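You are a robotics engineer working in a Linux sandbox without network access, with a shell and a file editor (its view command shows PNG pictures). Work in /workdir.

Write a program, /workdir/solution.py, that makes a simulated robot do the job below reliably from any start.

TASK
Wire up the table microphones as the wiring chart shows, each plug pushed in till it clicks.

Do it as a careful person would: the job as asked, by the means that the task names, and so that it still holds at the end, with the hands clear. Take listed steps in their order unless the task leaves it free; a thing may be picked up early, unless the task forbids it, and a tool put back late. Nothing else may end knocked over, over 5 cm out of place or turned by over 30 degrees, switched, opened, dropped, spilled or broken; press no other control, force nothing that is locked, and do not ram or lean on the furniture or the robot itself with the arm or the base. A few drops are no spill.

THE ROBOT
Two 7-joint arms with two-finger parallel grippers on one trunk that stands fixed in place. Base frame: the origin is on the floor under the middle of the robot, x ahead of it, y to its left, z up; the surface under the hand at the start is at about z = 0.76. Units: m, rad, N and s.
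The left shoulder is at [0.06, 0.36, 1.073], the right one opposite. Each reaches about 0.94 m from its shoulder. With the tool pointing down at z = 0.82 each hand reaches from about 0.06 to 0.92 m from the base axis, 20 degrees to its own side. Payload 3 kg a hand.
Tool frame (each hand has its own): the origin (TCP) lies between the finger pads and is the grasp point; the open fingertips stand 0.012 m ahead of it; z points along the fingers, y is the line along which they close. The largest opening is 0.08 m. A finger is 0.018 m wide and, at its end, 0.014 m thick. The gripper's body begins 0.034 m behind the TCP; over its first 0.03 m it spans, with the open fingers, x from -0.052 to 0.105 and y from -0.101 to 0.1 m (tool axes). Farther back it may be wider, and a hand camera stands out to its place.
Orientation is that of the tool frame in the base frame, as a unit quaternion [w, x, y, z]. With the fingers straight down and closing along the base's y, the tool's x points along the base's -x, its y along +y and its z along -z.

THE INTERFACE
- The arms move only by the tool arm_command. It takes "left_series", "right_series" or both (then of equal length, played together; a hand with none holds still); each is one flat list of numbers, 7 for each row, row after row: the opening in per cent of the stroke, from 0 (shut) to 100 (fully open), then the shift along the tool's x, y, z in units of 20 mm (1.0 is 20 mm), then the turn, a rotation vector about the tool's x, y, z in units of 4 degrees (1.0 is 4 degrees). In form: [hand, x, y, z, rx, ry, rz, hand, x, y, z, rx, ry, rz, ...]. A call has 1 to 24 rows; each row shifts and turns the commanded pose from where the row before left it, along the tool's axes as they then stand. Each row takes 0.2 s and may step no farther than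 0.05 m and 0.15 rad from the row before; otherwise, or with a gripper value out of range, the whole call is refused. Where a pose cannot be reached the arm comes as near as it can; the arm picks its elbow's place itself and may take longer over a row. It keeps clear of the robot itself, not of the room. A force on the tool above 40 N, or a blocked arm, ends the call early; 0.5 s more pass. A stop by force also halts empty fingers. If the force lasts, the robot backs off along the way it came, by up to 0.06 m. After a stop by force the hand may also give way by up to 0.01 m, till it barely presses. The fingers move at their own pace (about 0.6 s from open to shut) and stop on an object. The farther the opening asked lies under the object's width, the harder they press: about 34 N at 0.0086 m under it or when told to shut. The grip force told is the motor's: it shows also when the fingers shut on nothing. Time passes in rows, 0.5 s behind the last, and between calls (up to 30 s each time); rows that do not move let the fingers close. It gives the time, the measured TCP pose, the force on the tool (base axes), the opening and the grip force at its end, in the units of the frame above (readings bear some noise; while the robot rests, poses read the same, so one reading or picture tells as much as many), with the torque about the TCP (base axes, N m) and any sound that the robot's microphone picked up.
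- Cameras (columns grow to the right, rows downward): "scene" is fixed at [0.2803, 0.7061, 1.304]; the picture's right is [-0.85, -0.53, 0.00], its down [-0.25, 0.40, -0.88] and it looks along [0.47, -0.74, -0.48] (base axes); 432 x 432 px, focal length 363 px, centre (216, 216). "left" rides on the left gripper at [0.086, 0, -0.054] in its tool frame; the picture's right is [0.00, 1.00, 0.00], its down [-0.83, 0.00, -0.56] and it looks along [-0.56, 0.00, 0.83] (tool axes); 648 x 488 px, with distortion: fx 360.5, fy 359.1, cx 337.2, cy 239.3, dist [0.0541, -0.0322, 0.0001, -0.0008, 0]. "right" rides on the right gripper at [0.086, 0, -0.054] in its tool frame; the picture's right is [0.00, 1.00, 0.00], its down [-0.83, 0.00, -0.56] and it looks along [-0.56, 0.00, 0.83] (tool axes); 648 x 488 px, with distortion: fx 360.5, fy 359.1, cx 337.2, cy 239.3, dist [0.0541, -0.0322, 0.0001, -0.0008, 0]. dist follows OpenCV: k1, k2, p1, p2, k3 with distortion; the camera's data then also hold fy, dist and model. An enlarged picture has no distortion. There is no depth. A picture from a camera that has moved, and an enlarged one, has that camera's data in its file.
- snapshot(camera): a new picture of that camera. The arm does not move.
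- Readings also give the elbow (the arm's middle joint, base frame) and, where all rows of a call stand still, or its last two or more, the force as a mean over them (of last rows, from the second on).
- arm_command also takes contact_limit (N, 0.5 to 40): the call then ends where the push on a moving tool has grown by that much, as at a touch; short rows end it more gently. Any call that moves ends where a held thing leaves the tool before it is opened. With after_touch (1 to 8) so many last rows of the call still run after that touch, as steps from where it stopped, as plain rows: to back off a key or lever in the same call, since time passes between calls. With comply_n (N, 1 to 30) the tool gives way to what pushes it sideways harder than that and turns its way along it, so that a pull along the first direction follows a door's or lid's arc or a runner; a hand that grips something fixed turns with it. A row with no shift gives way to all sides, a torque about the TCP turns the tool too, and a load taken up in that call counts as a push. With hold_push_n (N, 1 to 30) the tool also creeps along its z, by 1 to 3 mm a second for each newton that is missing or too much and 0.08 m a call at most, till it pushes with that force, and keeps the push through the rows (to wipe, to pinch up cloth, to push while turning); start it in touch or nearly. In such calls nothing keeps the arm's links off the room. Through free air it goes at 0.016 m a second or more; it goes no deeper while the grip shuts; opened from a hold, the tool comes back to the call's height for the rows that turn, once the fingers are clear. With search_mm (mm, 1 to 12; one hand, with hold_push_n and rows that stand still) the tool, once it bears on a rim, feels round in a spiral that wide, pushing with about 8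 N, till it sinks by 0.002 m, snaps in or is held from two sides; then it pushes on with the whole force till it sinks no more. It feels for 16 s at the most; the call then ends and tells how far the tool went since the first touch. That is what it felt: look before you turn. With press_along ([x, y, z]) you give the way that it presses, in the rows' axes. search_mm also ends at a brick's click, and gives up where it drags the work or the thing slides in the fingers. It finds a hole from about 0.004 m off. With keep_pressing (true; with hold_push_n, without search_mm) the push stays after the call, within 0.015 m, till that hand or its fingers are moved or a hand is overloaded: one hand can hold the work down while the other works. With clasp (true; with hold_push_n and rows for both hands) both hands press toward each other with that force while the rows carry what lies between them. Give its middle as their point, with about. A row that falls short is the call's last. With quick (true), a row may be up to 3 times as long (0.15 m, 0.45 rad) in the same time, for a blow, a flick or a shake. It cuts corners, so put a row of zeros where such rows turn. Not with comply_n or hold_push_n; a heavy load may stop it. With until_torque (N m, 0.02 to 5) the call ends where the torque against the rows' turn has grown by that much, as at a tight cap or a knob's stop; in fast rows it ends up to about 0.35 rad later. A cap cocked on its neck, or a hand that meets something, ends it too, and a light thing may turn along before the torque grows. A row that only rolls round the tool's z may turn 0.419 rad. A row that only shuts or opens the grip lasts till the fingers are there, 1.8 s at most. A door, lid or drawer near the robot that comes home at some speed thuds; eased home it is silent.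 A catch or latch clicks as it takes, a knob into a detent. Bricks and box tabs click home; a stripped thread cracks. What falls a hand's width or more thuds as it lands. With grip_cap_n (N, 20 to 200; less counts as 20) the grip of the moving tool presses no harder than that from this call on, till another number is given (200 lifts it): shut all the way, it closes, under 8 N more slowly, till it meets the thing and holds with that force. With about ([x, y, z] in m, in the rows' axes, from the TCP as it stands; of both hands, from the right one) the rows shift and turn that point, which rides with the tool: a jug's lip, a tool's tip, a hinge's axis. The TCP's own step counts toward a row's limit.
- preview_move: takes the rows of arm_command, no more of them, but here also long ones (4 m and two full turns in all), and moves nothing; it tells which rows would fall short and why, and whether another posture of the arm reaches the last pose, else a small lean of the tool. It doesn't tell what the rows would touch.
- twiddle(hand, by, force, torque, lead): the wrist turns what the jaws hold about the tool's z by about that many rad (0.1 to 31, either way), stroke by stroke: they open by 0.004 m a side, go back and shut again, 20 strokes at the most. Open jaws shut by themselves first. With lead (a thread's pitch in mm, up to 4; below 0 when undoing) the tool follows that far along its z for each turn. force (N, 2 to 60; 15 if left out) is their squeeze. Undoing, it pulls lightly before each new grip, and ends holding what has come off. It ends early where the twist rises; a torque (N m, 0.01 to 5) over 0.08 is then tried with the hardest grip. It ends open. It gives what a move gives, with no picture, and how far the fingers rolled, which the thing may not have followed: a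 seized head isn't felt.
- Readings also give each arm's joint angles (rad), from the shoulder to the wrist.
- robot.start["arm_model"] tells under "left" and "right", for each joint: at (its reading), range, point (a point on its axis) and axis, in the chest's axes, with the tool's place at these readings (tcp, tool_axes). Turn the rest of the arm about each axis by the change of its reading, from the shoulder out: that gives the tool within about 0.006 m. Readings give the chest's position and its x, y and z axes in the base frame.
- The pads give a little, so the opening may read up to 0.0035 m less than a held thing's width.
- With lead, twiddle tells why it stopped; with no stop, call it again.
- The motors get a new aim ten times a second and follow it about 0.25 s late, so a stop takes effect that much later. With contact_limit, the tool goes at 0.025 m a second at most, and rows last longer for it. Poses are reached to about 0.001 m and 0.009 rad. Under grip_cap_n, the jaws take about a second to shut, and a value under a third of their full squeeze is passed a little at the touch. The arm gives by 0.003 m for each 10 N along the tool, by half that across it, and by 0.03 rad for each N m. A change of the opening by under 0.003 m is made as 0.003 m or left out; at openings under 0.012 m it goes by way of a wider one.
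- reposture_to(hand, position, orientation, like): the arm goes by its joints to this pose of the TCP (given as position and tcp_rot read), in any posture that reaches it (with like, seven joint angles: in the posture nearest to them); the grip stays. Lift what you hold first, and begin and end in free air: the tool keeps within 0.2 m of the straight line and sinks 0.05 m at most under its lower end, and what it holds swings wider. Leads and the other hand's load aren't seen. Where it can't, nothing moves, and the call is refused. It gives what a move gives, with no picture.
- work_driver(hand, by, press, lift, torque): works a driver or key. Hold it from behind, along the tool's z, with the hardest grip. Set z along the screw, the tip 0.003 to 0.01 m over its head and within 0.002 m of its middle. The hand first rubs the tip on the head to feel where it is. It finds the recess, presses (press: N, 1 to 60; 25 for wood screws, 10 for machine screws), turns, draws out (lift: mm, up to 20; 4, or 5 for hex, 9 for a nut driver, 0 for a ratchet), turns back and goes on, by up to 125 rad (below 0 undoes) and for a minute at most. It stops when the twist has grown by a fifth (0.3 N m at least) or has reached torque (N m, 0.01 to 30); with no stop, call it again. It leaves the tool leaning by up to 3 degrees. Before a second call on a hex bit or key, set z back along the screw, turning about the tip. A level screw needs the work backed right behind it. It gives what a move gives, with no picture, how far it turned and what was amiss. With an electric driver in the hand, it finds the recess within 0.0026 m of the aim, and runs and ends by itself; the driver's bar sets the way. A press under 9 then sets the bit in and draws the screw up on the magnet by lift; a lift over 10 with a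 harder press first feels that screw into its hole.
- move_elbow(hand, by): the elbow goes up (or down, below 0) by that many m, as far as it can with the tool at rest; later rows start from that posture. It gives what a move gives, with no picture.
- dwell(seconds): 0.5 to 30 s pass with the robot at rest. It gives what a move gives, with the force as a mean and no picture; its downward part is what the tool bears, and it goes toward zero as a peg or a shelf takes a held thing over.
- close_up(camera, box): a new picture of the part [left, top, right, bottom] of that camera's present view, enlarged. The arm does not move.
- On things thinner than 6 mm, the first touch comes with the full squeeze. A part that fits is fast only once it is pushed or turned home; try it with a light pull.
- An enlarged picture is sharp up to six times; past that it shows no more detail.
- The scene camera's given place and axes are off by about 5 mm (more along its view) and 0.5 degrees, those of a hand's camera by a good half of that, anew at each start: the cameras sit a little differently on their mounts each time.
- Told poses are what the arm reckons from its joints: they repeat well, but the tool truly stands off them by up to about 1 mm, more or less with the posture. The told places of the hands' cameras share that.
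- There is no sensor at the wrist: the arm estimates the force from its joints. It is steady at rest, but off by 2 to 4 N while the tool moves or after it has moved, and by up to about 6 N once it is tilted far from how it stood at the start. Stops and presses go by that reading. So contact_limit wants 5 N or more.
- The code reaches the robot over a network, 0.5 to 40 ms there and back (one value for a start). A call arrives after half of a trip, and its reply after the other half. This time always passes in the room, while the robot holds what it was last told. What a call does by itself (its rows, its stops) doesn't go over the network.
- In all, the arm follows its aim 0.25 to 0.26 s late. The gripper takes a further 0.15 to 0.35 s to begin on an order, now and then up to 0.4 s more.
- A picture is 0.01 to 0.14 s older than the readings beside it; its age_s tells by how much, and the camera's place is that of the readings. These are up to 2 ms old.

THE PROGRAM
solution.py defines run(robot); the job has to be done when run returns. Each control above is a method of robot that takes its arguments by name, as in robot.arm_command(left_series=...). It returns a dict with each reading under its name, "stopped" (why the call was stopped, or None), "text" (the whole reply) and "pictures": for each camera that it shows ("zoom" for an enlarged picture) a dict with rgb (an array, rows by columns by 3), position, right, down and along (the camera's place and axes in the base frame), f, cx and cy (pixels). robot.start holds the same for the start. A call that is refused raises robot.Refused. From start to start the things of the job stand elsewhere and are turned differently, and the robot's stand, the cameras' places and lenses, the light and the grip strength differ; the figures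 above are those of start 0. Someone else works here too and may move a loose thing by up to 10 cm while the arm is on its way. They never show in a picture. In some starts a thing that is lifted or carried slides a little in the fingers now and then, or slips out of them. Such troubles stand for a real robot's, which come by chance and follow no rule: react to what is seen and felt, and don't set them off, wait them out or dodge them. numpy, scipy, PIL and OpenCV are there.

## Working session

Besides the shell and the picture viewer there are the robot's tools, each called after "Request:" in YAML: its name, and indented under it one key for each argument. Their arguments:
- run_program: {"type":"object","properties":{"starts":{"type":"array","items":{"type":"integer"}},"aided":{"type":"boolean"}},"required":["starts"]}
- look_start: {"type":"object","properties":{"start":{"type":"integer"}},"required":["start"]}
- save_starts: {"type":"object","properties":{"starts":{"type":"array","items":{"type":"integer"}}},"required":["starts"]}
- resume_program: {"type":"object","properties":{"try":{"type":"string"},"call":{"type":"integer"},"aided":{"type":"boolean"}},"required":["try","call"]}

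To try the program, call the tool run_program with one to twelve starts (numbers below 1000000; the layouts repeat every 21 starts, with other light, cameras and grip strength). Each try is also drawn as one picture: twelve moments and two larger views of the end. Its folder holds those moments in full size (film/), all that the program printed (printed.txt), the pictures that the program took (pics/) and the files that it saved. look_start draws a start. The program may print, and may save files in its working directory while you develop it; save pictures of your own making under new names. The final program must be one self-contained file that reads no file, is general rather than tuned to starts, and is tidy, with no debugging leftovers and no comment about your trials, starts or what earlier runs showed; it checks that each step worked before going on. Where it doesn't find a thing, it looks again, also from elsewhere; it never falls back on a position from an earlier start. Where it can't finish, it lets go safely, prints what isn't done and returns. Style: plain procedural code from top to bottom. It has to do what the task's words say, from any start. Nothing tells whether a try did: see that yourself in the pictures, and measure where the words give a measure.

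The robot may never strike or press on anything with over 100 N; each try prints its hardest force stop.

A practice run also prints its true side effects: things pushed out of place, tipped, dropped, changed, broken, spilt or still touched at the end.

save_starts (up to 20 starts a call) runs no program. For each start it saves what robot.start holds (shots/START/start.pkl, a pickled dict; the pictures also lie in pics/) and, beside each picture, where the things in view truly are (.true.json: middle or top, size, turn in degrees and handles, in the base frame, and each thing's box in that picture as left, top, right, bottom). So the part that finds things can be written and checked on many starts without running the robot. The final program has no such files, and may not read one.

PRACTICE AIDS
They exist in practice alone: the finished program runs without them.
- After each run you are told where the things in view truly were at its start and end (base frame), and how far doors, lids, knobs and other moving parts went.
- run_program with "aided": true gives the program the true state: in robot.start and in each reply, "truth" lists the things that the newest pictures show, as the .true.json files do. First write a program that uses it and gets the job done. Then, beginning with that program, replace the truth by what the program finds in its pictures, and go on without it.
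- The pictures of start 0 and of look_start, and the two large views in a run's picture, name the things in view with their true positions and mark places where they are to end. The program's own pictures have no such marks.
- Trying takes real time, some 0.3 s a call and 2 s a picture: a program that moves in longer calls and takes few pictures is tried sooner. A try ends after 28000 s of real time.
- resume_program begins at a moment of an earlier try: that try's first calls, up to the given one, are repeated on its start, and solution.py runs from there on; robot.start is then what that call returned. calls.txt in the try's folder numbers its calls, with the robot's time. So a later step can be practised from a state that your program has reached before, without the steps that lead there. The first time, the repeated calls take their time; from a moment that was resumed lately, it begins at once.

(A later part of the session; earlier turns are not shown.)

```bash
cd /workdir && cat src/e_moves.py && cat src/a_base.py
```

```text
# ---------------------------------------------------------------- moving and looking

TRAVEL_Z, OVER_LOOPS_Z, CARRY_Z = 0.90, 0.882, 0.82
PLAIN_POSTURE = [0.0, -0.5, 0.0, 2.7, 0.0, 0.95, 0.0]
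# Points on a hand in its tool frame: fingers, body, the nose on its front and the camera behind.
HAND_OUTLINE = np.array(
    [(x, y, z) for x in (-0.009, 0.009) for y, z in ((-0.045, -0.025), (-0.028, 0.012), (0, 0.012), (0.028, 0.012), (0.045, -0.025))]
    + [(x, y, z) for y in np.linspace(-0.101, 0.101, 15) for x, z in (
        (-0.03, -0.07), (-0.017, -0.034), (-0.006, -0.034), (0.006, -0.034), (0.017, -0.034), (0.0215, -0.046), (0.026, -0.058), (0.03, -0.07))]
    + [(x, y, z) for x in (-0.03, 0, 0.03) for y in (-0.101, -0.088, 0.088, 0.101) for z in (-0.085, -0.10)]
    + [(-0.052, y, -0.046) for y in (-0.01, 0.01)]
    + [(x, y, z) for y in (-0.02, 0, 0.02) for x, z in ((0.08, -0.034), (0.105, -0.064), (0.06, -0.06))])
# Where along the table each hand stops to look at the units.
UNIT_STATIONS = {'right': (-0.52, -0.25), 'left': (0.0, 0.26)}
# How far to each side of the row's middle a plug may be laid.
TABLE_SPAN = {'left': 0.73, 'right': -0.68}


def hand_room(point, *angles):
    """The least distance between a hand in this stance and the obstacles; below 0 where they overlap."""
    outline = point + HAND_OUTLINE @ tool_axes(*angles).T
    middles, axes, halves = state['obstacles']
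    outside = np.abs((outline - middles[:, None]) @ axes) - halves[:, None]
    return (np.linalg.norm(np.maximum(outside, 0), axis=-1) + np.minimum(outside.max(-1), 0)).min()


def way_room(stances):
    return min(hand_room(*between(*ends, share)) for ends in zip(stances, stances[1:]) for share in np.linspace(0, 1, 16))


def note_obstacles():
    state['obstacles'] = [np.array(column) for column in zip(*obstacles())]


def table_end(hand):
    return np.mean([unit['first place'][1] for unit in state['units'].values()]) + TABLE_SPAN[hand]


def withdraw(hand, **options):
    """Lifts a hand straight up, its fingers as they are, till it is over all cords."""
    return shift(hand, max(TRAVEL_Z - stance(hand)[0][2], 0.01) * UP, 0.025, **options)


def parking_place(hand):
    return np.array([0.40, 0.38 * SIDE[hand], 1.0])


def wound_up(hand):
    """Whether an arm's upper arm has crept round, or its wrist has flipped over."""
    joints = state['now'][hand + '_joint angles']
    return abs(joints[2]) > 0.75 or abs(joints[4]) > 1.9


def unwind(hand):
    """Draws a hand back into free air, and takes it from there to its parking place in the plain posture."""
    dbg('  UNWIND', hand, state['now'][hand + '_joint angles'], stance(hand))
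    point, *angles = stance(hand)
    high = at_height(point, max(point[2], 1.0))
    if go(hand, [(high, *angles), (np.minimum(high, [0.55, np.inf, np.inf]), *angles)])['stopped']:
        return
    try:
        call('reposture_to', hand=hand, position=parking_place(hand).tolist(), orientation=[0, 0, 1, 0], like=PLAIN_POSTURE)
        state['heading'][hand] = 0.0
    except state['robot'].Refused as refusal:
        print('The arm stays as it is:', refusal)


def route(here, there):
    """The stances on a way over the top of whatever is between two of them."""
    level = max(TRAVEL_Z, min(here[0][2], there[0][2]))
    return [(at_height(point, level), *angles) for point, *angles in (here, there) if point[2] < level - 0.005] + [there]


def travel(hand, point, heading, tilt, roll=0.0):
    """Takes an empty hand to a stance; tells whether it arrived."""
    if state['working'] not in (None, hand):
        park(state['working'])
    state['working'] = hand
    for again in (False, True):
        if again or wound_up(hand):
            unwind(hand)
        if go(hand, route(stance(hand), (point, wrist_heading(hand, point, heading), tilt, roll)))['stopped']:
            state['snags'] += 1
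            set_fingers(hand, 0.012)
            withdraw(hand, contact_limit=12)
            return False
        if np.linalg.norm(stance(hand)[0] - point) < 0.012:
            return True
    return False


def park(hand):
    state['working'] = None
    travel(hand, parking_place(hand), 0, 0)
    state['working'] = None


def survey_units():
    """Finds all units; where one is missed, looks again from other places."""
    views = []
    park('left')
    for x, z, aside in ((0.62, 0.925, 0.0), (0.58, 0.95, 0.10), (0.65, 0.91, -0.10)):
        for hand, stops in UNIT_STATIONS.items():
            seen = []
            for y in stops:
                travel(hand, np.array([x, y + aside, z]), 0, 22)
                seen.append(look(hand))
            calibrate(hand, seen + [state['first view'][hand]])
            views += seen
        state['units'] = find_units(views)
        if state['units']:
            for unit in state['units'].values():
                fit_unit(unit, views)
                unit['first place'] = unit['place']
            note_obstacles()
            for view in views: dbg_keep(view, 'unit')
            return True
    return False


def scan_table(hands, aside=0.0):
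    """Maps the table in front of these hands."""
    views = []
    for hand in sorted(hands, key=lambda hand: hand != state['working']):
        state['opening'][hand] = 0.08
        last = table_end(hand) - 0.17 * SIDE[hand]
        stops = sorted(np.linspace(0, last, 1 + int(np.ceil(abs(last) / 0.205))), reverse=True)
        for y in stops if stance(hand)[0][1] > np.mean(stops) else stops[::-1]:
            travel(hand, np.array([0.655, y + aside * SIDE[hand], 1.0]), 0, -18)
            view = look(hand)
            dbg_keep(view, 'over')
            views.append(mark_colours(view))
    state['table'] = map_table(views)


def see_crossing(hand, leads):
    """Where two leads meet, looks at them from two places and notes with each whether it lies under the other."""
    meeting = outline(leads[0])[cdist(*map(outline, leads)).min(1) < 0.004]
    if len(meeting):
        views, (x, y) = [], meeting.mean(0)
        for back in (0, 0.13):
            travel(hand, np.array([min(x + 0.04, 0.68) - back, max(y * SIDE[hand], -0.1) * SIDE[hand], 0.93]), 0, 0)
            view = look(hand)
            dbg_keep(view, 'cross')
            views.append(mark_colours(view))
        for lead, other in (leads, leads[::-1]):
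            lead['under'][other['pair']] = lies_under(views, lead, other, meeting)
        dbg('  CROSS', x, y, [(l['plugs'][0]['colour'], l['plugs'][0]['place'][:2], [int(u) for u in l['under'][o['pair']]]) for l, o in (leads, leads[::-1])])


def measure_socket(hand, socket):
    """Looks at a socket from close by and moves its unit to what is seen; tells whether it was found."""
    unit, state['opening'][hand] = unit_of(socket), 0.028
    for back, aside in ((0.05, 0.0), (0.07, 0.02), (0.06, -0.03), (0.05, 0.04)):
        if aside < 0:
            travel(hand, np.array([0.60, socket_place(unit, socket)[1], 0.94]), 0, 22)
            follow_unit(look(hand), socket)
        point = socket_place(unit, socket) + level_axes(unit['heading']) @ [-back, aside, 0.07]
        while hand_room(point, unit['heading'], 20) < 0.008:
            point += 0.003 * (UP - ahead(unit['heading']))
        travel(hand, point, unit['heading'], 20)
        view = look(hand)
        dbg_keep(view, 'socket')
        ray = plate_ray(view, unit, socket, 0.022)
        if ray is not None:
            was = dict(unit)
            for _ in range(2):
                mouth = view['origin'] + ray * (unit['sockets'][socket][2] - view['origin'][2]) / ray[2]
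                unit['place'] = unit['place'] + mouth - socket_place(unit, socket)
                unit['heading'] = face_heading(view, unit)
                unit['place'] = unit['place'] + mouth - socket_place(unit, socket)
                finer = plate_ray(view, unit, socket, 0.004)
                ray = ray if finer is None else finer
            note_obstacles()
            dbg('  socket', socket, hand, 'moved', 1000 * (mouth - socket_place(was, socket))[:2], 'turned', unit['heading'] - was['heading'])
            return True
    return False


def check_sockets():
    """Looks along the units, and strikes the sockets that show empty off the wired ones."""
    for hand in sorted(SIDE, key=lambda hand: hand != state['working']):
        for y in UNIT_STATIONS[hand][::-1]:
            travel(hand, np.array([0.62, y, 0.925]), 0, 22)
            view = look(hand)
            dbg_keep(view, 'end')
            for socket in state['wired'][:]:
                if abs(plug_in(socket)['place'][1] - y) < 0.2 and plate_ray(view, unit_of(socket), socket) is not None:
                    dbg('EMPTY', socket)
                    state['wired'].remove(socket)
    note_obstacles()
"""Wires up the table microphones.

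Headings are in degrees about the vertical (0 is straight ahead).  A hand's tilt is how far its
fingers lean toward its heading; its camera is on the side that it leans away from.
"""
from collections import namedtuple
from itertools import combinations, product

import cv2
import numpy as np
from scipy import ndimage
from scipy.optimize import least_squares
from scipy.spatial.distance import cdist
from scipy.spatial.transform import Rotation

TABLE_Z, TABLE_EDGE_X = 0.760, 0.545
UP = np.array([0.0, 0.0, 1.0])
SIDE = {'left': 1, 'right': -1}
SHOULDER = {'left': np.array([0.06, 0.36, 1.073]), 'right': np.array([0.06, -0.36, 1.073])}
ROWS = 22

state = {}


# ---------------------------------------------------------------- geometry

def ahead(heading):
    a = np.radians(heading)
    return np.array([np.cos(a), np.sin(a), 0.0])


def leftward(heading):
    return ahead(heading + 90)


def wrap(angle):
    return (angle + 180) % 360 - 180


def heading_of(vector):
    return np.degrees(np.arctan2(vector[1], vector[0]))


def at_height(point, z):
    return np.array([point[0], point[1], z])


def tool_axes(heading, tilt, roll=0.0):
    return Rotation.from_euler('ZXY', [heading, roll, 180 - tilt], degrees=True).as_matrix()


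def level_axes(heading):
    return np.column_stack([ahead(heading), leftward(heading), UP])


# ---------------------------------------------------------------- the arms

def call(name, **arguments):
    reply = getattr(state['robot'], name)(**arguments)
    state['now'] = {**state['now'], **reply}
    state['clicked'] |= any(line.startswith('heard') and 'snap' in line for line in reply['text'].split('\n'))
    return reply


def tool_pose(hand):
    w, x, y, z = state['now'][hand + '_tcp_rot']
    return np.array(state['now'][hand + '_position'], float), Rotation.from_quat([x, y, z, w]).as_matrix()


def wrist_middle(hand, point):
    return heading_of(point - SHOULDER[hand]) - 44 * SIDE[hand]


def wrist_heading(hand, point, heading):
    """The heading, give or take whole turns, that lies nearest the middle of the wrist's range."""
    return wrist_middle(hand, point) + wrap(heading - wrist_middle(hand, point))


def reaches(hand, point, heading, tilt, roll=0.0):
    pointing = tool_axes(heading, tilt, roll)[:, 2]
    wrist = point - 0.207 * pointing - SHOULDER[hand]
    stretch = np.hypot(wrist @ pointing, np.linalg.norm(np.cross(wrist, pointing)) - 0.088)
    return stretch < 0.695 and abs(wrap(heading - wrist_middle(hand, point))) < 158


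def stance(hand):
    """Place, heading, tilt and roll of a hand."""
    point, axes = tool_pose(hand)
    heading = heading_of(axes[:, 1]) - 90
    heading = state['heading'][hand] + wrap(heading - state['heading'][hand])
    tilt = np.arctan2(axes[:, 2] @ ahead(heading), -axes[:, 0] @ ahead(heading))
    return point, heading, np.degrees(tilt), np.degrees(np.arcsin(axes[2, 1]))


def row_between(opening, begin, end):
    axes = tool_axes(*begin[1:])
    turn = Rotation.from_matrix(axes.T @ tool_axes(*end[1:])).as_rotvec(degrees=True)
    return [min(opening / 0.0008, 100), *(axes.T @ (end[0] - begin[0]) / 0.02), *(turn / 4)]


def between(begin, end, share):
    return tuple(a + (b - a) * share for a, b in zip(begin, end))


def play(hand, rows, **options):
    for first in range(0, len(rows), ROWS):
        series = [float(value) for row in rows[first:first + ROWS] for value in row]
        reply = call('arm_command', **{hand + '_series': series}, **options)
        state['heading'][hand] = stance(hand)[1]
        if reply['stopped'] or 'out of reach' in reply['text']:
            dbg('   stopped', hand, (reply['stopped'] or 'SHORT ' + reply['text'].split('out of reach')[1][40:])[:150], stance(hand))
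            break
    return reply


def follow(hand, way, **options):
    return play(hand, [row_between(state['opening'][hand], *ends) for ends in zip(way, way[1:])], **options)


def go(hand, stances, step=0.045, **options):
    """Moves a hand through stances, slowly where it goes down among things; with no roll given, the fingertips are level."""
    way = [stance(hand)]
    for end in stances:
        begin, end = way[-1], (*end, 0.0)[:4]
        turn = np.linalg.norm(np.subtract(end[1:], begin[1:]))
        sinking = min(begin[0][2], TRAVEL_Z) - end[0][2]
        count = max(1, int(np.ceil(max(np.linalg.norm(end[0] - begin[0]) / step, sinking / 0.014, turn / 7.5))))
        way += [between(begin, end, (k + 1) / count) for k in range(count)]
    return follow(hand, way, **options)


def glide(hand, end):
    """Moves a hand to a stance so smoothly that what hangs from it does not begin to swing."""
    begin, phase = stance(hand), np.linspace(0, 1, ROWS + 1)[1:]
    legs = 1 + int(max(np.linalg.norm(end[0] - begin[0]) / 0.48, np.linalg.norm(np.subtract(end[1:], begin[1:])) / 85))
    shares = (np.arange(legs)[:, None] + phase - np.sin(2 * np.pi * phase) / (2 * np.pi)).ravel() / legs
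    return follow(hand, [begin] + [between(begin, end, share) for share in shares])


def shift(hand, by, step=0.02, **options):
    point, *angles = stance(hand)
    return go(hand, [(point + by, *angles)], step, **options)


def settle(hand, point, *angles):
    """Corrects the hand till it stands as asked; tells whether it came near."""
    for _ in range(3):
        if np.linalg.norm(stance(hand)[0] - point) > 0.0004:
            go(hand, [(point, *angles)], 0.015)
    return np.linalg.norm(stance(hand)[0] - point) < 0.002


def set_fingers(hand, opening):
    state['opening'][hand] = min(opening, 0.08)
    return play(hand, [[state['opening'][hand] / 0.0008, 0, 0, 0, 0, 0, 0]])


def force_on(hand):
    return np.array(state['now'][hand + '_force'], float)


def start(robot):
    state.update(robot=robot, now=dict(robot.start), heading={hand: 0.0 for hand in SIDE}, working=None,
                 opening={hand: 0.08 for hand in SIDE}, mount={hand: CAMERA_MOUNT for hand in SIDE},
                 wired=[], latched={}, failed=[], tipped=1, snags=0, clicked=False, held=None)
    state['first view'] = {hand: make_view(hand, robot.start['pictures'][hand]) for hand in SIDE}
```

```bash
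cd /workdir && cat src/f_plug.py
```

```text
# ---------------------------------------------------------------- handling a plug

# A grip: the hand's tilt, its roll and its turn against the plug, how far behind the body's middle it
# takes the plug, how far the fingertips stay over the table, and how much it is disliked.
Grip = namedtuple('Grip', 'tilt roll turn back lift dislike')
UPRIGHT_GRIPS = [Grip(20, 0, 0, 0.005, 0.0055, 0.0), Grip(10, 0, 0, 0.004, 0.0055, 0.4)]
LOW_GRIPS = [Grip(30, 0, 0, 0.011, 0.004, 0.6), Grip(30, 0, 0, 0.015, 0.002, 1.2)]
# A rolled hand reaches nearer to a seat, and a turned one spares the wrist; they only serve to move a plug.
MOVING_GRIPS = UPRIGHT_GRIPS + [Grip(10, 0, 180, 0.002, 0.0055, 0.8)] + [
    Grip(10, roll, turn, 0.003, 0.006, 1.0 + turn / 400) for roll in (10, -10) for turn in (0, 180)]
# Where a plug is tried at its socket: how far left of and above the place that was seen.
TRIES = [(0, 0), (0, -0.001), (0, 0.001), (0.001, 0), (-0.001, 0), (0, -0.0023), (0, 0.0023)]
FINGERTIP_EDGE = np.array([-0.009, 0.0, 0.012])
# In a squeeze: how far beside the plug's axis the fingers are, and how far the seat's top is over the lower one.
SQUEEZE_ASIDE, SQUEEZE_RISE = 0.0138, TABLE_Z + SEAT_SIZE[2] - LOW_Z - 0.001


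def grip_stance(plug, grip):
    heading, tilt = plug['heading'] + grip.turn, np.radians(grip.tilt)
    rise = grip.lift + 0.012 * np.cos(tilt) + 0.009 * np.sin(tilt) - BODY_HEIGHT / 2
    return plug['place'] + tool_axes(heading, 0, grip.roll) @ [grip.back, 0, -rise], heading, grip.tilt, grip.roll


def holding_stance(held, plug):
    """Where the hand stands when the plug that it holds lies like this one."""
    heading, tilt = plug['heading'] + held['turn'], held['tilt'] + plug.get('nose up', 0) * np.cos(np.radians(held['turn']))
    point = plug['place'] - tool_axes(heading, tilt) @ held['middle']
    return point, wrist_heading(held['hand'], point, heading), tilt, 0.0


def still_holds(held):
    return state['now'][held['hand'] + '_opening'] > held['width'] - 0.003


def let_go(hand, colour):
    set_fingers(hand, BODY_WIDTH[colour] + 0.012)
    state['held'] = None
    withdraw(hand)


def roll_over(hand):
    """Turns a plug that was taken on its narrow side, as low as the hand can, so that it falls flat when let go."""
    point, heading, *_ = stance(hand)
    state['tipped'] *= -1
    angles = heading, 10, 56 * state['tipped'] * np.sign(ahead(heading)[1])
    high = at_height(point, TABLE_Z + 0.012 - (HAND_OUTLINE @ tool_axes(*angles)[2]).min())
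    while way_room([(high, heading, 10, 0), (high, *angles)]) < 0.01:
        high[0] -= 0.01
    go(hand, [(high, heading, 10, 0), (high, *angles)], 0.02)
    set_fingers(hand, 0.024)
    state['held'] = None
    go(hand, [(at_height(high, TRAVEL_Z), heading, 10)])


def reach_for(hand, plug, grip):
    """Brings the open fingers down on both sides of a plug; gives the plug as seen from close by, or None."""
    for _ in range(3):
        # The gap beside the plug is too narrow for a neighbour's cord to get in.
        state['opening'][hand] = BODY_WIDTH[plug['colour']] + 0.0045 + 0.0002 * abs(grip.roll)
        point, *angles = grip_stance(plug, grip)
        if not travel(hand, point + 0.05 * UP, *angles):
            break
        view = look(hand)
        dbg_keep(view, 'hover')
        seen = fit_plug(view, plug, (0.011, 0.011, 14))
        dbg('  hover', hand, plug['colour'], 'fit', seen['fit'], 1000 * (seen['place'] - plug['place'])[:2], seen['heading'] - plug['heading'])
        point, heading, *angles = grip_stance(seen, grip)
        plug, angles = seen, (wrist_heading(hand, point, heading), *angles)
        if seen['fit'] < 0.27 or hand_room(point, *angles) < 0:
            break
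        go(hand, [(point + 0.02 * UP, *angles)], 0.02)
        go(hand, [(point, *angles)], 0.005, contact_limit=9)
        if stance(hand)[0][2] < point[2] + 0.002 and settle(hand, point, *angles):
            return seen
        dbg('  landed', 1000 * (stance(hand)[0] - point)[2])
        # A finger has come down on a neighbour: opening the hand slides that aside.
        shift(hand, -0.0015 * UP)
        set_fingers(hand, state['opening'][hand] + 0.04)
        withdraw(hand)
    return None


def pick_up(hand, plug, grip):
    """Takes a plug off the table; gives how it sits in the hand, or None."""
    colour, seen = plug['colour'], reach_for(hand, plug, grip)
    if seen:
        set_fingers(hand, 0.0)
        point, axes = tool_pose(hand)
        held = {'hand': hand, 'colour': colour, 'middle': (seen['place'] - point) @ axes * [1, 0, 1],
                'tilt': stance(hand)[2], 'turn': grip.turn, 'width': state['now'][hand + '_opening']}
        dbg('  gripped', held['width'], 1000 * held['middle'], stance(hand), force_on(hand))
        if BODY_HEIGHT - 0.0024 < held['width'] < BODY_WIDTH[colour] + 0.0015:
            state['held'] = held
            shift(hand, (CARRY_Z - point[2]) * UP)
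            if still_holds(held):
                return held
        let_go(hand, colour)
    state['failed'].append((plug['place'], grip))
    return None


def carry(held, plug):
    """Takes the held plug to this place, round or over whatever is between; tells whether it arrived."""
    hand = held['hand']
    here, there = stance(hand), holding_stance(held, plug)
    lowest = OVER_LOOPS_Z if any(plug_in(socket)['place'][2] > LOW_Z for socket in state['wired']) else CARRY_Z
    toward = (there[0] - here[0]) / np.linalg.norm(there[0] - here[0])
    ways = []
    for level, back in ((lowest, 0), (lowest, 0.02), (lowest, 0.05), (OVER_LOOPS_Z, 0), (TRAVEL_Z, 0)):
        # A high lift goes aslant, so as not to draw the cord taut.
        lifted = (at_height(here[0] + 0.4 * (level - CARRY_Z) * toward, max(level, here[0][2])), *here[1:])
        over = (at_height(there[0], max(level, there[0][2])), *there[1:])
        turned = [((lifted[0] + over[0]) / 2 - [back, 0, 0], *there[1:])] if back else []
        ways.append([here, lifted, *turned, over, there])
    need = min(0.008, hand_room(*here) - 0.001, hand_room(*there) - 0.001)
    way = next((way for way in ways if way_room(way) >= need), ways[-1])
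    dbg('  carry way', [w is way for w in ways].index(True), way_room(way))
    return not go(hand, way[1:], 0.02)['stopped'] and still_holds(held)


def peeling(plug, other, hand=None):
    """The way of a plug as its lead is peeled off the table till it hangs free; with a hand given, within its easy reach.

    The plug's nose goes up, so that the cord takes no set where it leaves the boot.
    """
    heading, angles = heading_of(plug['place'] - other['place']), np.radians([0, 10, 25, 45, 65, 90, 90])
    top = other['place'] + 0.042 * ahead(heading)
    if hand:
        top[:2] = min(top[0], 0.63), max(top[1] * SIDE[hand], 0.08) * SIDE[hand]
    rises = 0.31 * np.sin(angles) + [0, 0, 0, 0, 0, 0, 0.05]
    return [{'place': plug['place'] + (1 - np.cos(angle)) * (top - plug['place']) + rise * UP, 'heading': heading,
             'nose up': 30 * min(angle, 1)} for angle, rise in zip(angles, rises)]


def lay_down(held):
    """Lowers the held plug onto the table where it is, or nearer to the robot where there is no room, and lets go."""
    hand = held['hand']
    point, *angles = stance(hand)
    low = at_height(point, PLUG_Z + 0.0012 - (tool_axes(*angles) @ held['middle'])[2])
    while hand_room(low, *angles) < 0.003:
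        low[0] -= 0.01
    if still_holds(held):
        go(hand, [(at_height(low, point[2]), *angles), (at_height(low, min(point[2], low[2] + 0.02)), *angles)], 0.02)
        go(hand, [(low, *angles)], 0.005, contact_limit=8)
    let_go(hand, held['colour'])


def depth_in(held, socket):
    """How far the held plug's tip is past a socket's mouth."""
    point, axes = tool_pose(held['hand'])
    touching = plug_in(socket, TIP_LENGTH[held['colour']])
    return (point + axes @ held['middle'] - touching['place']) @ ahead(touching['heading'])


def ease_off(hand, inward):
    """Takes the push off a hand, whose arm has given under it."""
    shift(hand, 0.0002 * min(force_on(hand) @ inward, 0) * inward)


def start_plug(held, socket):
    """Feels the held plug's tip into a socket, and pushes on if that is in the heavy stack; tells whether it went in."""
    hand, length, axes = held['hand'], TIP_LENGTH[held['colour']], level_axes(unit_of(socket)['heading'])
    inward, rim = axes[:, 0], -0.0025 if socket in STACK_SOCKETS else -0.0005
    state['clicked'] = False
    if carry(held, plug_in(socket, length + 0.011)):
        dbg_look(hand, 'before')
        for left, up in TRIES:
            before = plug_in(socket, length + 0.004)
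            before['place'] += axes @ [0, left, up]
            if not (still_holds(held) and settle(hand, *holding_stance(held, before))):
                break
            shift(hand, (0.004 + length) * inward, 0.001, contact_limit=7)
            depth = depth_in(held, socket)
            dbg('   touch', 1000 * depth, 1000 * left, 1000 * up, np.round(force_on(hand) @ axes, 1), state['clicked'])
            inside = depth > rim + 0.0022
            if socket in STACK_SOCKETS and (inside or depth > 0.0011):
                push_on(hand, inward, force_on(hand) @ inward, 20, length + 0.004 - depth)
                inside = depth_in(held, socket) > 0.003
                ease_off(hand, inward)
            if state['clicked'] or inside:
                unit_of(socket)['place'] = unit_of(socket)['place'] + left * axes[:, 1]
                return True
            rim = max(rim, depth)
            shift(hand, -(depth + 0.005) * inward, 0.003)
        shift(hand, -0.03 * inward, 0.005)
    dbg('  LAY DOWN')
    return False


def push_on(hand, inward, unloaded, force, free_way):
    """Pushes in short steps till a click, this force, or the end of the way; tells whether it met anything."""
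    begin, push, allowed_for, met, limit = stance(hand)[0], 0.0, 0.0, False, free_way
    # A tilted hand gives way upward under a push, which would cock the plug in its socket.
    rise = 0.000075 * np.sin(np.radians(2 * stance(hand)[2]))
    for _ in range(16):
        gone = (stance(hand)[0] - begin) @ inward
        if push > 8 and not met:
            met, limit = True, gone + 0.0065
        if state['clicked'] or push > force or gone >= limit:
            break
        stopped = shift(hand, 0.002 * inward - rise * (push - allowed_for) * UP)['stopped']
        allowed_for, push = push, unloaded - force_on(hand) @ inward
        dbg('     push', 1000 * (stance(hand)[0] - begin) @ inward, push, state['clicked'])
        if stopped:
            break
    return met


def work_in(hand, axes, unloaded):
    """Pushes harder and harder on a plug's shoulders while leading its tail round, which frees a cocked plug."""
    begin, inward, aside = stance(hand)[0], axes[:, 0], np.zeros(3)
    for step in range(12):
        if state['clicked'] or (stance(hand)[0] - begin) @ inward > 0.006:
            break
        missing = 14 + 0.7 * step - (unloaded - force_on(hand) @ inward)
        before, aside = aside, axes @ [0, 0.002 * np.sin(step * np.pi / 2), 0.0007 + 0.002 * np.cos(step * np.pi / 2)]
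        shift(hand, aside - before + np.clip(missing / 5000, -0.001, 0.0015) * inward)
        dbg('     push', 1000 * (stance(hand)[0] - begin) @ inward, unloaded - force_on(hand) @ inward, state['clicked'])
    shift(hand, -aside)


def tap(hand, inward, run_up):
    """Draws the fingers back and brings them forward briskly; the lagging arm turns back a centimetre short of its aim."""
    shift(hand, -run_up * inward, 0.007)
    point, *angles = stance(hand)
    follow(hand, [(point + reach * inward, *angles) for reach in (0, 0.047, 0.002, run_up - 0.008)])


def push_shoulders(held, socket):
    """Lets go of a plug in the stack, so that it can set itself straight, and pushes on its shoulders.

    Where the stack slides away from that, the plug gets a tap, which the stack's own mass stands against.
    """
    hand, unit, home = held['hand'], unit_of(socket), plug_in(socket)['place']
    axes, angles = level_axes(unit['heading']), (stance(hand)[1], 20, 0)
    inward, (point, tool) = axes[:, 0], tool_pose(hand)
    reach = BODY_LENGTH / 2 * inward + tool_axes(*angles) @ FINGERTIP_EDGE
    behind = at_height(point + tool @ held['middle'], home[2]) - reach - 0.006 * inward
    set_fingers(hand, held['width'] + 0.007)
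    go(hand, [(behind, *angles)], 0.005)
    settle(hand, behind, *angles)
    set_fingers(hand, BOOT_WIDTH + 0.001)
    dbg('  SHOULDERS'); dbg_look(hand, 'shoulders')
    run_up, gone = 0.025, -np.inf
    for attempt in range(7):
        unloaded = force_on(hand) @ inward
        # Where the fingers meet nothing soon, the plug has dropped out.
        if state['clicked'] or not push_on(hand, inward, unloaded, 8, 0.028 if attempt else 0.013):
            break
        if attempt == 0:
            work_in(hand, axes, unloaded)
        ease_off(hand, inward)
        before, gone = gone, (stance(hand)[0] + reach - home) @ inward
        if state['clicked'] or gone + np.linalg.norm(unit['place'] - unit['first place']) > 0.036:
            break
        if gone - before < 0.004:
            run_up = max(run_up - 0.004, 0.014)
        tap(hand, inward, run_up)
        dbg('  TAP', 1000 * gone, 1000 * run_up, state['clicked'])


def push_home(held, socket):
    """Pushes a started plug home in the stack; tells whether it is in the socket."""
    if not state['clicked']:
        push_shoulders(held, socket)
    let_go(held['hand'], held['colour'])
    return state['clicked'] or not measure_socket(held['hand'], socket)


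def leave_started(held, socket):
    """Puts a started plug deep enough into a seat to stay there, and lets go."""
    inward = ahead(unit_of(socket)['heading'])
    for _ in range(3):
        if depth_in(held, socket) < 0.0055:
            shift(held['hand'], 0.003 * inward, 0.001)
            dbg('   deeper', 1000 * depth_in(held, socket), np.round(force_on(held['hand']) @ inward, 1))
    ease_off(held['hand'], inward)
    let_go(held['hand'], held['colour'])


def squeeze_stance(plug, aside, step):
    """A hand set across a seat's face, and its opening, after so many steps of a squeeze.

    One fingertip is beside the plug's boot, the other on the seat's top.
    """
    axes = level_axes(plug['heading'])
    low = plug['place'] + axes @ [-0.0175 + 0.0022 * step, aside, 0.001]
    high = plug['place'] + axes @ [0.0565 - 0.0016 * step, aside, 0.001 + SQUEEZE_RISE]
    angles = plug['heading'] + 90, 0, -np.degrees(np.arcsin(SQUEEZE_RISE / np.linalg.norm(high - low)))
    return ((low + high) / 2 - 0.012 * tool_axes(*angles)[:, 2], *angles), np.linalg.norm(high - low)


def see_started(hand, plug, side):
    """Looks at a plug that stands in a seat; gives it as if it stood straight and how far its tail is left of that, or None."""
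    axes = level_axes(plug['heading'])
    there, state['opening'][hand] = squeeze_stance(plug, side * SQUEEZE_ASIDE, 0)
    travel(hand, there[0] + 0.045 * UP, *there[1:])
    view = look(hand)
    dbg_keep(view, 'side')
    seen = fit_plug(view, plug, (0.012, 0.007, 11))
    along, left, _ = (seen['place'] - plug['place']) @ axes
    lean = np.sin(np.radians(seen['heading'] - plug['heading']))
    mouth = left + (BODY_LENGTH / 2 + 0.005) * lean
    dbg('  side', hand, 'fit', seen['fit'], 1000 * along, 1000 * mouth, seen['heading'] - plug['heading'])
    if seen['fit'] < 0.29:
        return None
    return {**plug, 'place': plug['place'] + axes @ [along, mouth - np.clip(mouth, -0.0012, 0.0012), 0]}, -(BODY_LENGTH + 0.005) * lean


def squeeze(hand, plug, side, tail, press):
    """Draws a started plug in with one finger, while the other bears on the seat's top with this force."""
    aside = side * (SQUEEZE_ASIDE + min(side * tail, 0))
    wide, _ = squeeze_stance(plug, side * (SQUEEZE_ASIDE + 0.003 + max(1.6 * side * tail, 0)), 0)
    there, _ = squeeze_stance(plug, aside, 0)
    go(hand, [(wide[0] + 0.03 * UP, *wide[1:]), (wide[0] + 0.003 * UP, *wide[1:])], 0.012)
    settle(hand, there[0] + 0.003 * UP, *there[1:])
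    unloaded = force_on(hand)[2]
    shift(hand, -0.007 * UP, 0.003)
    for _ in range(5):
        missing = press - (force_on(hand)[2] - unloaded)
        if missing < 1.5:
            break
        shift(hand, -min(missing / 1800, 0.004) * UP, 0.003)
    for step in range(1, 11):
        later, opening = squeeze_stance(plug, aside, step)
        stopped = play(hand, [row_between(opening, there, later), row_between(opening, later, later)])['stopped']
        there = later
        point, axes = tool_pose(hand)
        fingertip = point + axes @ [0, state['now'][hand + '_opening'] / 2, 0.012]
        dbg('    ', step, np.round(1000 * (fingertip - plug['place']) @ level_axes(plug['heading']), 1), np.round(force_on(hand) @ level_axes(plug['heading']), 1), state['now'][hand + '_grasp_force'], 'SNAP' if state['clicked'] else '')
        if state['clicked'] or stopped or (fingertip - plug['place']) @ ahead(plug['heading']) > -0.002:
            break
    set_fingers(hand, state['now'][hand + '_opening'] + 0.006)
    withdraw(hand)


def squeeze_home(socket):
    """Squeezes a started plug home in a seat, which would slide away from a plain push.

    Tells whether a plug is seen in the socket.
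    """
    plug, inner = plug_in(socket, 0.006), -np.sign(unit_of(socket)['sockets'][socket][1])
    there, _ = squeeze_stance(plug, inner * SQUEEZE_ASIDE, 0)
    hand = min(SIDE, key=lambda hand: (not reaches(hand, *there), hand != state['working']))
    for press in (13, 16, 18, 18):
        seen = see_started(hand, plug, inner)
        if not seen:
            return False
        plug, tail = seen
        # The finger goes on the side that the plug leans to, and so sets it straight.
        outer, _ = squeeze_stance(plug, -inner * (SQUEEZE_ASIDE + 0.008), 0)
        side = -inner if inner * tail < -0.001 and hand_room(outer[0] + 0.01 * UP, *outer[1:]) > 0.003 else inner
        dbg('   squeeze', 'inner' if side == inner else 'OUTER', 1000 * tail * side)
        squeeze(hand, plug, side, tail, press)
        if state['clicked']:
            return True
    return see_started(hand, plug, inner) is not None


def rake(hand, begin, end):
    state['failed'].append((begin, None))
    state['opening'][hand] = 0.0
    if travel(hand, begin + 0.02 * UP, 0, 20) and not shift(hand, -0.02 * UP, 0.004, contact_limit=9)['stopped']:
        shift(hand, end - begin, 0.005, contact_limit=9)
    withdraw(hand)
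```

```bash
cd /workdir && cat dev/plan_at.py dev/rlib.py dev/mk.sh dev/short.sh dev/dbg.py; ls dev; ls runs | tail -20
```

```text
# from plan_at import *; own = at('061_start34', 27, 0)
import sys,re; sys.path.insert(0,'/workdir/dev')
from data import *
g=load_src(); g['dbg']=lambda *a:None; g['see_crossing']=g['dbg_keep']=g['dbg']; S=g['state']; globals().update({k:v for k,v in g.items() if not k.startswith('__') and k!='g'})
np.set_printoptions(precision=3,suppress=True,linewidth=200)
def at(run,n,pair,misses=0):
    fs={int(f.split('/')[-1][1:4]):f for f in glob.glob(f'/workdir/runs/{run}/v*.pkl')}
    V=[]; k=n
    while k in fs and fs[k].endswith('_over.pkl') and len(V)<5:
        v=loadv(fs[k]); k-=1
        if V and (v['hand']!=V[0]['hand'] or V[-1]['t']-v['t']>5 and abs(v['origin'][1]-V[-1]['origin'][1])<0.1): break
        V.append(v)
    S.update(V[0]['state']); S.update(units=V[0]['units'],wired=V[0]['wired'],snags=0); S['failed']=[(p,x and g['Grip'](*x)) for p,x in S['failed']]
    g['note_obstacles'](); S['table']=g['map_table']([g['mark_colours'](v) for v in V])
    S['allowed']={s:g['socket_costs'](s) for ss in g['CHART'] for s in ss}
    return g['sort_leads'](g['CHART'][pair],misses)

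def restore(robot, f):
    v = pickle.load(open('/workdir/runs/' + f, 'rb'))
    state.update(v['state']); state.update(robot=robot, now=dict(robot.start), units=v['units'], wired=v['wired'], latched={}, clicked=False, held=v['held'], tipped=1)
    note_obstacles(); return v
def show(tag, hand='right'):
    print(tag, np.round(stance(hand)[0], 3), np.round(stance(hand)[1:], 1), 'q', np.round(state['now'][hand + '_joint angles'], 2), 'elbow', np.round(state['now'][hand + '_elbow'], 2))
def plugs_true(colour):
    call('snapshot', camera='scene')
    return [[*map(int, np.round(1000 * np.array(t["centre"]))), round(t['yaw'] + 90), t["foot_top_z"]] for t in state['now']['truth'] if 'plug' in t['name'] and colour in t['name']]
def near_true(hand, colour, place):
    v = dbg_look(hand, 'x')
    c = [t for t in state['now']['truth'] if 'plug' in t['name'] and colour in t['name'] and np.linalg.norm(np.array(t['centre']) - place) < 0.06]
    return [(t['centre'], t['foot_top_z'], t['yaw'], t['tilt']) for t in c]
def tp(tag, hand, socket):
    v = dbg_look(hand, tag); home = plug_in(socket); c = home['colour']
    ts = [t for t in state['now']['truth'] if 'plug' in t['name'] and c in t['name'] and np.linalg.norm(np.array(t['centre']) - home['place']) < 0.04]
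    rack = [t for t in state['now']['truth'] if 'control' in t['name'] or 'rack' in t['name']]
    if tag == 'first': print(ts, rack)
    dbg(tag, [(np.round(1000 * (np.array(t['centre']) - home['place']) @ level_axes(home['heading']), 1), 'yaw', t['yaw'] + 90 - home['heading'], 'tilt', t['tilt'], t['foot_top_z']) for t in ts],
        'F', np.round(force_on(hand) @ level_axes(home['heading']), 1), 'hand', np.round(1000 * (stance(hand)[0] - home['place']) @ level_axes(home['heading']), 1), np.round(stance(hand)[1:], 1), state['clicked'])
def rel(tag, hand, socket, ref='white'):
    v = dbg_look(hand, tag); home = plug_in(socket); c = home['colour']
    T = state['now']['truth']
    ts = [t for t in T if 'plug' in t['name'] and c in t['name'] and np.linalg.norm(np.array(t['centre']) - home['place']) < 0.06]
    rs = [t for t in T if 'plug' in t['name'] and ref in t['name'] and abs(t['centre'][2] - 0.784) < 0.004]
    dbg(tag, [(t['centre'], t['yaw'], t['tilt']) for t in ts + rs], [1000 * (np.array(t['centre']) - r['centre']) @ ahead(r['yaw'] + 90) for t in ts for r in rs], state['clicked'])
def replan(robot, run, n, pair):
    import glob
    fs = {int(f.split('/')[-1][1:4]): f for f in glob.glob(f'/workdir/runs/{run}/v*.pkl')}
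    v = restore(robot, run + '/' + fs[n].split('/')[-1]); V = []
    while n in fs and fs[n].endswith('_over.pkl') and len(V) < 5:
        w = pickle.load(open(fs[n], 'rb')); n -= 1; w['rgb'] = w['rgb'].astype(np.float32)
        if w['hand'] != v['hand']: break
        V.append(mark_colours(w))
    state.update(table=map_table(V), snags=0, failed=[(p, g and Grip(*g)) for p, g in state['failed']], latched={s: True for s in state['wired']})
    state['allowed'] = {socket: socket_costs(socket) for sockets in CHART for socket in sockets}
    return sort_leads(pair, 0)
def lowest(colour):
    call('snapshot', camera='scene')
    c = [t for t in state['now']['truth'] if 'plug' in t['name'] and colour in t['name'] and 0.775 < t['centre'][2] < 0.95 and t['centre'][0] < 0.775]
    return [[int(1000 * x) for x in t['centre']] for t in c]
#!/bin/bash
cd /workdir; cat src/*.py dev/dbg.py "$@" > solution.py; python3 -m py_compile solution.py
#!/bin/bash
# short.sh RUNGLOB : log without the plain successful steps
python /workdir/dev/lg.py "$1" 2>/dev/null | sed -E 's/ \|side[0-9]+ -?[0-9]+,-?[0-9.]+,-?[0-9]+ sq[0-9]+:-?[0-9]+\/-?[0-9.]+\*$/ ok/; s/push ([-0-9]+:[-0-9]+ )*[-0-9]+:([-0-9]+)\*/p\2*/; s/ way[0-9]//; s/STOP\( the force on the tool passed its limit at ([0-9]+)\)/STOP\1/g; s/ sq[0-9]+:-?[0-9]+\/-?[0-9.]+( g[0-9]+)?//g' | grep -vE '^$|c[0-4] @[^ ]+( t[0-9.>]+)( ok| p[0-9]+\*)$' | cut -c1-${2:-170}

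import pickle
DBG = {'n': 0}
np.set_printoptions(precision=4, suppress=True, linewidth=200)
def dbg(*a):
    def f(x):
        if isinstance(x, (float, np.floating)): return round(float(x), 3 if abs(x) < 1 else 1) if abs(x) > 0.03 else round(float(x), 4)
        if isinstance(x, np.ndarray): return [f(y) for y in x]
        if isinstance(x, (tuple, list)): return [f(y) for y in x]
        return x
    with open('log.txt', 'a') as o: print(f"[{state['now']['t']:.0f}|{DBG['n']}|c{DBG.get('calls', 0)}]", *[f(x) for x in a], file=o)
def dbg_keep(view, tag):
    DBG['n'] += 1
    v = dict(view); v['rgb'] = view['rgb'].astype(np.uint8); v['truth'] = state['now'].get('truth'); v['t'] = state['now']['t']
    v['units'] = state.get('units'); v['wired'] = list(state.get('wired', [])); v['held'] = state.get('held')
    v['state'] = {k: state[k] for k in ('heading', 'opening', 'mount', 'working', 'failed', 'moves') if k in state}; v['calls'] = DBG.get('calls', 0)
    v['state']['failed'] = [(p, g and tuple(g)) for p, g in state['failed']]
    pickle.dump(v, open(f"v{DBG['n']:03d}_{tag}.pkl", 'wb'))
def dbg_look(hand, tag):
    v = look(hand); dbg_keep(v, tag); return v
def dbg_end():
    dbg('END', len(state['wired']))
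    if state.get('units'):
        for hand, stops in (('left', (0.26, 0.0)), ('right', (-0.25, -0.52))):
            for y in stops: travel(hand, np.array([0.62, y, 0.925]), 0, 22); dbg_look(hand, 'end')
def V(*a): return np.array(a, float)
_call = call
def call(name, **arguments):
    DBG['calls'] = DBG.get('calls', 0) + 1
    reply = _call(name, **arguments)
    for line in reply['text'].split('\n'):
        if line.startswith('heard') and 'snap' not in line: dbg('  ', line[:60])
    return reply
def dbg_front(hand, socket):
    if socket not in STACK_SOCKETS: dbg_look(hand, 'front')
def dbg_true():
    out = []
    for t in state['now'].get('truth') or []:
        if 'plug' in t['name']:
            c = t['name'].split()[0]; h = t['yaw'] + 90
            out.append({'colour': c, 'heading': h, 'tilt': t['tilt'], 'place': np.array(t['centre']) - ahead(h) * (TIP_LENGTH[c] - BOOT_LENGTH) / 2})
    return out

def dbg_step(cost, step, d, steps):
    P = lambda p: f"{p['place'][0]:.2f},{p['place'][1]:.2f},{wrap(p['heading']):.0f}"
    G = lambda h, g: f"{h[0].upper()}{g.tilt}{'r' if g.roll else ''}{'t' if g.turn else ''}{'b' if g.back == 0.015 else ''}"
    n = step.__name__
    if n == 'plug_up': t = f"{d[2].replace('seat ', 'S').replace('control ', '')} {G(d[3], d[4])} c{cost:.0f} @{P(d[0])}"
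    elif n == 'move_plug': t = f"move c{cost:.0f} {P(d[0])} {G(d[1], d[2])} > {P(d[3])}"
    elif n == 'move_lead': t = f"hoist {d[2][0]['colour']} c{cost:.0f} {P(d[2][0])} {G(d[0], d[1])} > {P(d[3][0])}"
    else: t = f"rake c{cost:.0f} {d[0][0].upper()} {d[1][0]:.2f},{d[1][1]:.2f} > {d[2][0]:.2f},{d[2][1]:.2f}"
    dbg(' STEP', t, 'of', sorted((round(float(s[0]), 1), s[1].__name__[-4:]) for s in steps)[:6])
cache
charts.py
data.py
dbg.py
e1.py
e2.py
e3.py
e4.py
e4lib.py
e5.py
e6.py
e7.py
e8.py
f1.py
f2.py
f3.py
g1.py
g2.py
g3.py
lg.py
lib0.py
lib1.py
maps.py
maps2.py
mk.sh
mont.py
off.py
ortho.py
p1.py
p10.py
p11.py
p12.py
p2.py
p3.py
p4.py
p5.py
p6.py
p7.py
p8.py
p9.py
plan_at.py
q1.py
q2.py
q3.py
q4.py
q5.py
r1.py
r2.py
r20.py
r21.py
r22.py
r23.py
rX.py
rlib.py
sh.py
shm.py
short.sh
stack.py
strip.py
t_all.py
t_along.py
t_cross.py
t_draw.py
t_empty.py
t_ends.py
t_ends2.py
t_face.py
t_false.py
t_follow.py
t_held.py
t_hover.py
t_labels.py
t_land.py
t_leads.py
t_lev.py
t_ortho.py
t_plan.py
t_room.py
t_room2.py
t_scans.py
t_side.py
t_sim.py
t_step.py
t_stereo.py
t_u2.py
t_units.py
t_wide.py
t_zoomheld.py
063_start68
063_start71
063_start76
064_start12
064_start14
064_start15
064_start16
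064_start2
064_start8
064_start9
065_start36
066_start143
067_start107
067_start113
067_start120
067_start54
067_start56
067_start57
067_start58
067_start72
```

```bash
cd /workdir && cp -r src old/src11 && cat dev/maps2.py dev/rX.py && grep -n "CROSS\|STEP\|SCAN" runs/067_start57/log.txt | head -40 | cut -c1-260; python3 dev/maps2.py 2 1.0 067_start57:37 067_start120:37 2>&1 | tail -3; ls runs/067_start120 | head -60 | tr '\n' ' '
```

```text
# maps2.py cols scale RUN:n,n RUN:n ... : top views of scans from several runs on one sheet
import sys,re; sys.path.insert(0,'/workdir/dev')
from data import *
g=load_src('a','b','c','d'); ims=[]
for a in sys.argv[3:]:
    r,ns=a.split(':'); fs={int(f.split('/')[-1][1:4]):f for f in glob.glob(glob.glob(f'/workdir/runs/{r}')[0]+'/v*.pkl')}
    for n in map(int,ns.split(',')):
        V=[]; k=n
        while k in fs and fs[k].endswith('_over.pkl') and len(V)<5:
            v=loadv(fs[k]); k-=1
            if V and (v['hand']!=V[0]['hand'] or V[-1]['t']-v['t']>5 and abs(v['origin'][1]-V[-1]['origin'][1])<0.1): break
            V.append(v)
        y0=0.78 if np.mean([v['origin'][1] for v in V])>0 else 0.17
        x,y=np.meshgrid(np.arange(0.87,0.52,-0.001),np.arange(y0,y0-1.03,-0.001),indexing='ij'); P=np.dstack([x,y,0*x+0.765])
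        best=np.full(x.shape,9.0); im=np.zeros(x.shape+(3,),np.uint8)
        for v in V:
            px=g['project'](v,P); d=np.where(g['sample'](g['clear_of_fingers'](v),px)>.99,np.linalg.norm(P-v['origin'],axis=-1),9); m=d<best
            im[m]=g['sample'](v['rgb'],px)[m]; best=np.minimum(best,d)
        cv2.putText(im,f"{r.split('start')[-1]} v{n} t{V[0]['t']:.0f}",(4,22),0,0.8,(0,255,0),2); ims.append(im)
sheet(ims,int(sys.argv[1]),scale=float(sys.argv[2]))

def run(robot):
    t = robot.start['t']
    f, k = ('063_start36/v072_over.pkl', 3) if t < 700 else ('057_start143/v120_over.pkl', 4)
    restore(robot, f); state.update(snags=0, failed=[], latched={s: True for s in state['wired']})
    if k == 3:
        state['moves'] = 0
        scan_table(['right']); state['allowed'] = {socket: socket_costs(socket) for sockets in CHART for socket in sockets}
        sort_leads(CHART[2], 0); take_cheapest(clearing_steps(CHART[2]))
        wire(CHART[2])
    wire(CHART[k])
    dbg('END', state['wired'])
1:[33|10|c22]   CROSS 0.681 0.231 [['blue', [0.674, 0.101], [1, 1]], ['red', [0.672, 0.31], [0, 0]]]
2:[36|12|c26]   CROSS 0.678 0.199 [['blue', [0.674, 0.101], [1, 1]], ['white', [0.666, 0.223], [0, 0]]]
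3:[39|14|c30]   CROSS 0.686 0.186 [['red', [0.672, 0.31], [1, 0]], ['white', [0.666, 0.223], [0, 1]]]
4:[39|14|c30] SCAN ['control LINE', 'seat 1 IN'] [] 2 2 [[10, 26, 2], [15, 21, 1], [2, 34, 1]]
6:[39|14|c30]  STEP hoist red c19 0.69,-0.02,-87 L10r > 0.60,0.30,-90 of [[18.8, 'lead'], [18.8, 'lead'], [18.8, 'lead'], [18.8, 'lead']]
11:[101|19|c57] SCAN ['control LINE', 'seat 1 IN'] [] 2 2 [[4, 32, 0], [3, 33, 0], [3, 33, 0]]
12:[101|19|c57]  STEP S1 IN L20 c15 @0.67,0.10,-97 of [[15.5, 'g_up'], [16.0, 'lead'], [19.6, 'rake'], [39.4, 'rake']]
26:[177|29|c106]   CROSS 0.715 0.075 [['blue', [0.778, 0.064], [0, 0]], ['white', [0.697, 0.233], [1, 1]]]
27:[177|29|c106] SCAN ['control LINE', 'seat 1 IN'] ['seat 1 IN'] 2 2 [[7, 29, 0], [3, 33, 0], [4, 32, 1]]
28:[177|29|c106]  STEP LINE L30 c2 @0.66,0.32,80 of [[1.6, 'g_up']]
40:[226|39|c146]   CROSS 0.596 -0.329 [['blue', [0.598, -0.509], [1, 0]], ['blue', [0.565, -0.106], [1, 0]]]
41:[226|39|c146] SCAN ['seat 1 OUT', 'seat 2 IN'] [] 2 2 [[3, 33, 0], [1, 35, 1], [2, 34, 1]]
43:[226|39|c146]  STEP hoist blue c15 0.67,-0.20,58 R20 > 0.62,-0.37,90 of [[15.0, 'lead'], [17.8, 'lead']]
50:[276|45|c176] SCAN ['seat 1 OUT', 'seat 2 IN'] [] 0 2 [[2, 34, 0]]
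51:[298|54|c195] SCAN ['seat 1 OUT', 'seat 2 IN'] [] 0 2 [[2, 52, 0]]
52:[298|54|c195]  STEP S1 OUT R20 c3 @0.70,-0.09,87 of [[2.7, 'g_up'], [30.7, 'g_up']]
70:[371|63|c246] SCAN ['seat 1 OUT', 'seat 2 IN'] ['seat 1 OUT'] 0 2 [[4, 32, 0]]
71:[371|63|c246]  STEP S2 IN R20 c1 @0.67,-0.25,-84 of [[0.7, 'g_up']]
87:[437|72|c294] SCAN ['seat 2 OUT', 'seat 3 IN'] [] 0 1 []
88:[458|81|c313] SCAN ['seat 2 OUT', 'seat 3 IN'] [] 0 1 []
89:[479|90|c332] SCAN ['seat 2 OUT', 'seat 3 IN'] [] 0 1 [[17, 0, 0]]
90:[479|90|c332]  STEP hoist blue c15 0.75,-0.00,-3 R10 > 0.61,-0.53,-90 of [[15.1, 'lead'], [41.4, 'g_up'], [47.4, 'rake'], [47.9, 'rake']]
92:[499|96|c344] SCAN ['seat 2 OUT', 'seat 3 IN'] [] 0 1 []
93:[519|105|c363] SCAN ['seat 2 OUT', 'seat 3 IN'] [] 0 1 []
94:[540|114|c382] SCAN ['seat 2 OUT', 'seat 3 IN'] [] 0 1 [[18, 0, 0]]
95:[540|114|c382]  STEP hoist blue c20 0.75,-0.00,-3 R10r > 0.61,-0.53,-90 of [[20.4, 'lead'], [45.7, 'g_up'], [48.4, 'rake'], [48.9, 'rake']]
97:[563|120|c394] SCAN ['seat 2 OUT', 'seat 3 IN'] [] 0 1 []
98:[587|129|c413] SCAN ['seat 2 OUT', 'seat 3 IN'] [] 0 1 []
100:[615|138|c434] SCAN ['seat 2 OUT', 'seat 3 IN'] [] 0 1 [[17, 0, 0]]
101:[615|138|c434]  STEP hoist blue c24 0.75,-0.00,-4 R20 > 0.60,-0.53,-90 of [[24.4, 'lead'], [49.2, 'g_up'], [49.3, 'rake'], [49.8, 'rake']]
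103:[637|144|c446] SCAN ['seat 2 OUT', 'seat 3 IN'] [] 0 1 []
104:[660|153|c465] SCAN ['seat 2 OUT', 'seat 3 IN'] [] 0 1 []
105:[684|162|c484] SCAN ['seat 2 OUT', 'seat 3 IN'] [] 0 1 [[17, 0, 0]]
106:[684|162|c484]  STEP hoist blue c30 0.75,-0.00,-2 R10r > 0.60,-0.53,-90 of [[30.0, 'lead'], [50.4, 'rake'], [50.9, 'rake'], [54.4, 'g_up']]
108:[708|168|c496] SCAN ['seat 2 OUT', 'seat 3 IN'] [] 0 1 []
110:[735|177|c517] SCAN ['seat 2 OUT', 'seat 3 IN'] [] 0 1 []
111:[760|186|c536] SCAN ['seat 2 OUT', 'seat 3 IN'] [] 0 1 [[16, 0, 0]]
112:[760|186|c536]  STEP rake c51 R 0.68,-0.03 > 0.67,0.02 of [[51.4, 'rake'], [51.5, 'rake'], [55.2, 'g_up']]
113:[788|191|c550] SCAN ['seat 2 OUT', 'seat 3 IN'] [] 0 1 []
114:[810|200|c569] SCAN ['seat 2 OUT', 'seat 3 IN'] [] 0 1 [[46, 8, 0]]
    cv2.putText(im,f"{r.split('start')[-1]} v{n} t{V[0]['t']:.0f}",(4,22),0,0.8,(0,255,0),2); ims.append(im)
                                                   ~^^^
IndexError: list index out of range
calls.txt film film.png log.txt pics printed.txt solution.py v001_unit.pkl v002_unit.pkl v003_unit.pkl v004_unit.pkl v005_over.pkl v006_over.pkl v007_over.pkl v008_over.pkl v009_cross.pkl v010_cross.pkl v011_cross.pkl v012_cross.pkl v013_cross.pkl v014_cross.pkl v015_hover.pkl v016_over.pkl v017_over.pkl v018_over.pkl v019_over.pkl v020_cross.pkl v021_cross.pkl v022_hover.pkl v023_over.pkl v024_over.pkl v025_over.pkl v026_over.pkl v027_socket.pkl v028_hover.pkl v029_before.pkl v030_over.pkl v031_over.pkl v032_over.pkl v033_over.pkl v034_socket.pkl v035_hover.pkl v036_before.pkl v037_side.pkl v038_over.pkl v039_over.pkl v040_over.pkl v041_over.pkl v042_over.pkl v043_cross.pkl v044_cross.pkl v045_hover.pkl v046_over.pkl v047_over.pkl v048_over.pkl v049_over.pkl v050_over.pkl v051_over.pkl v052_over.pkl v053_over.pkl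 
```

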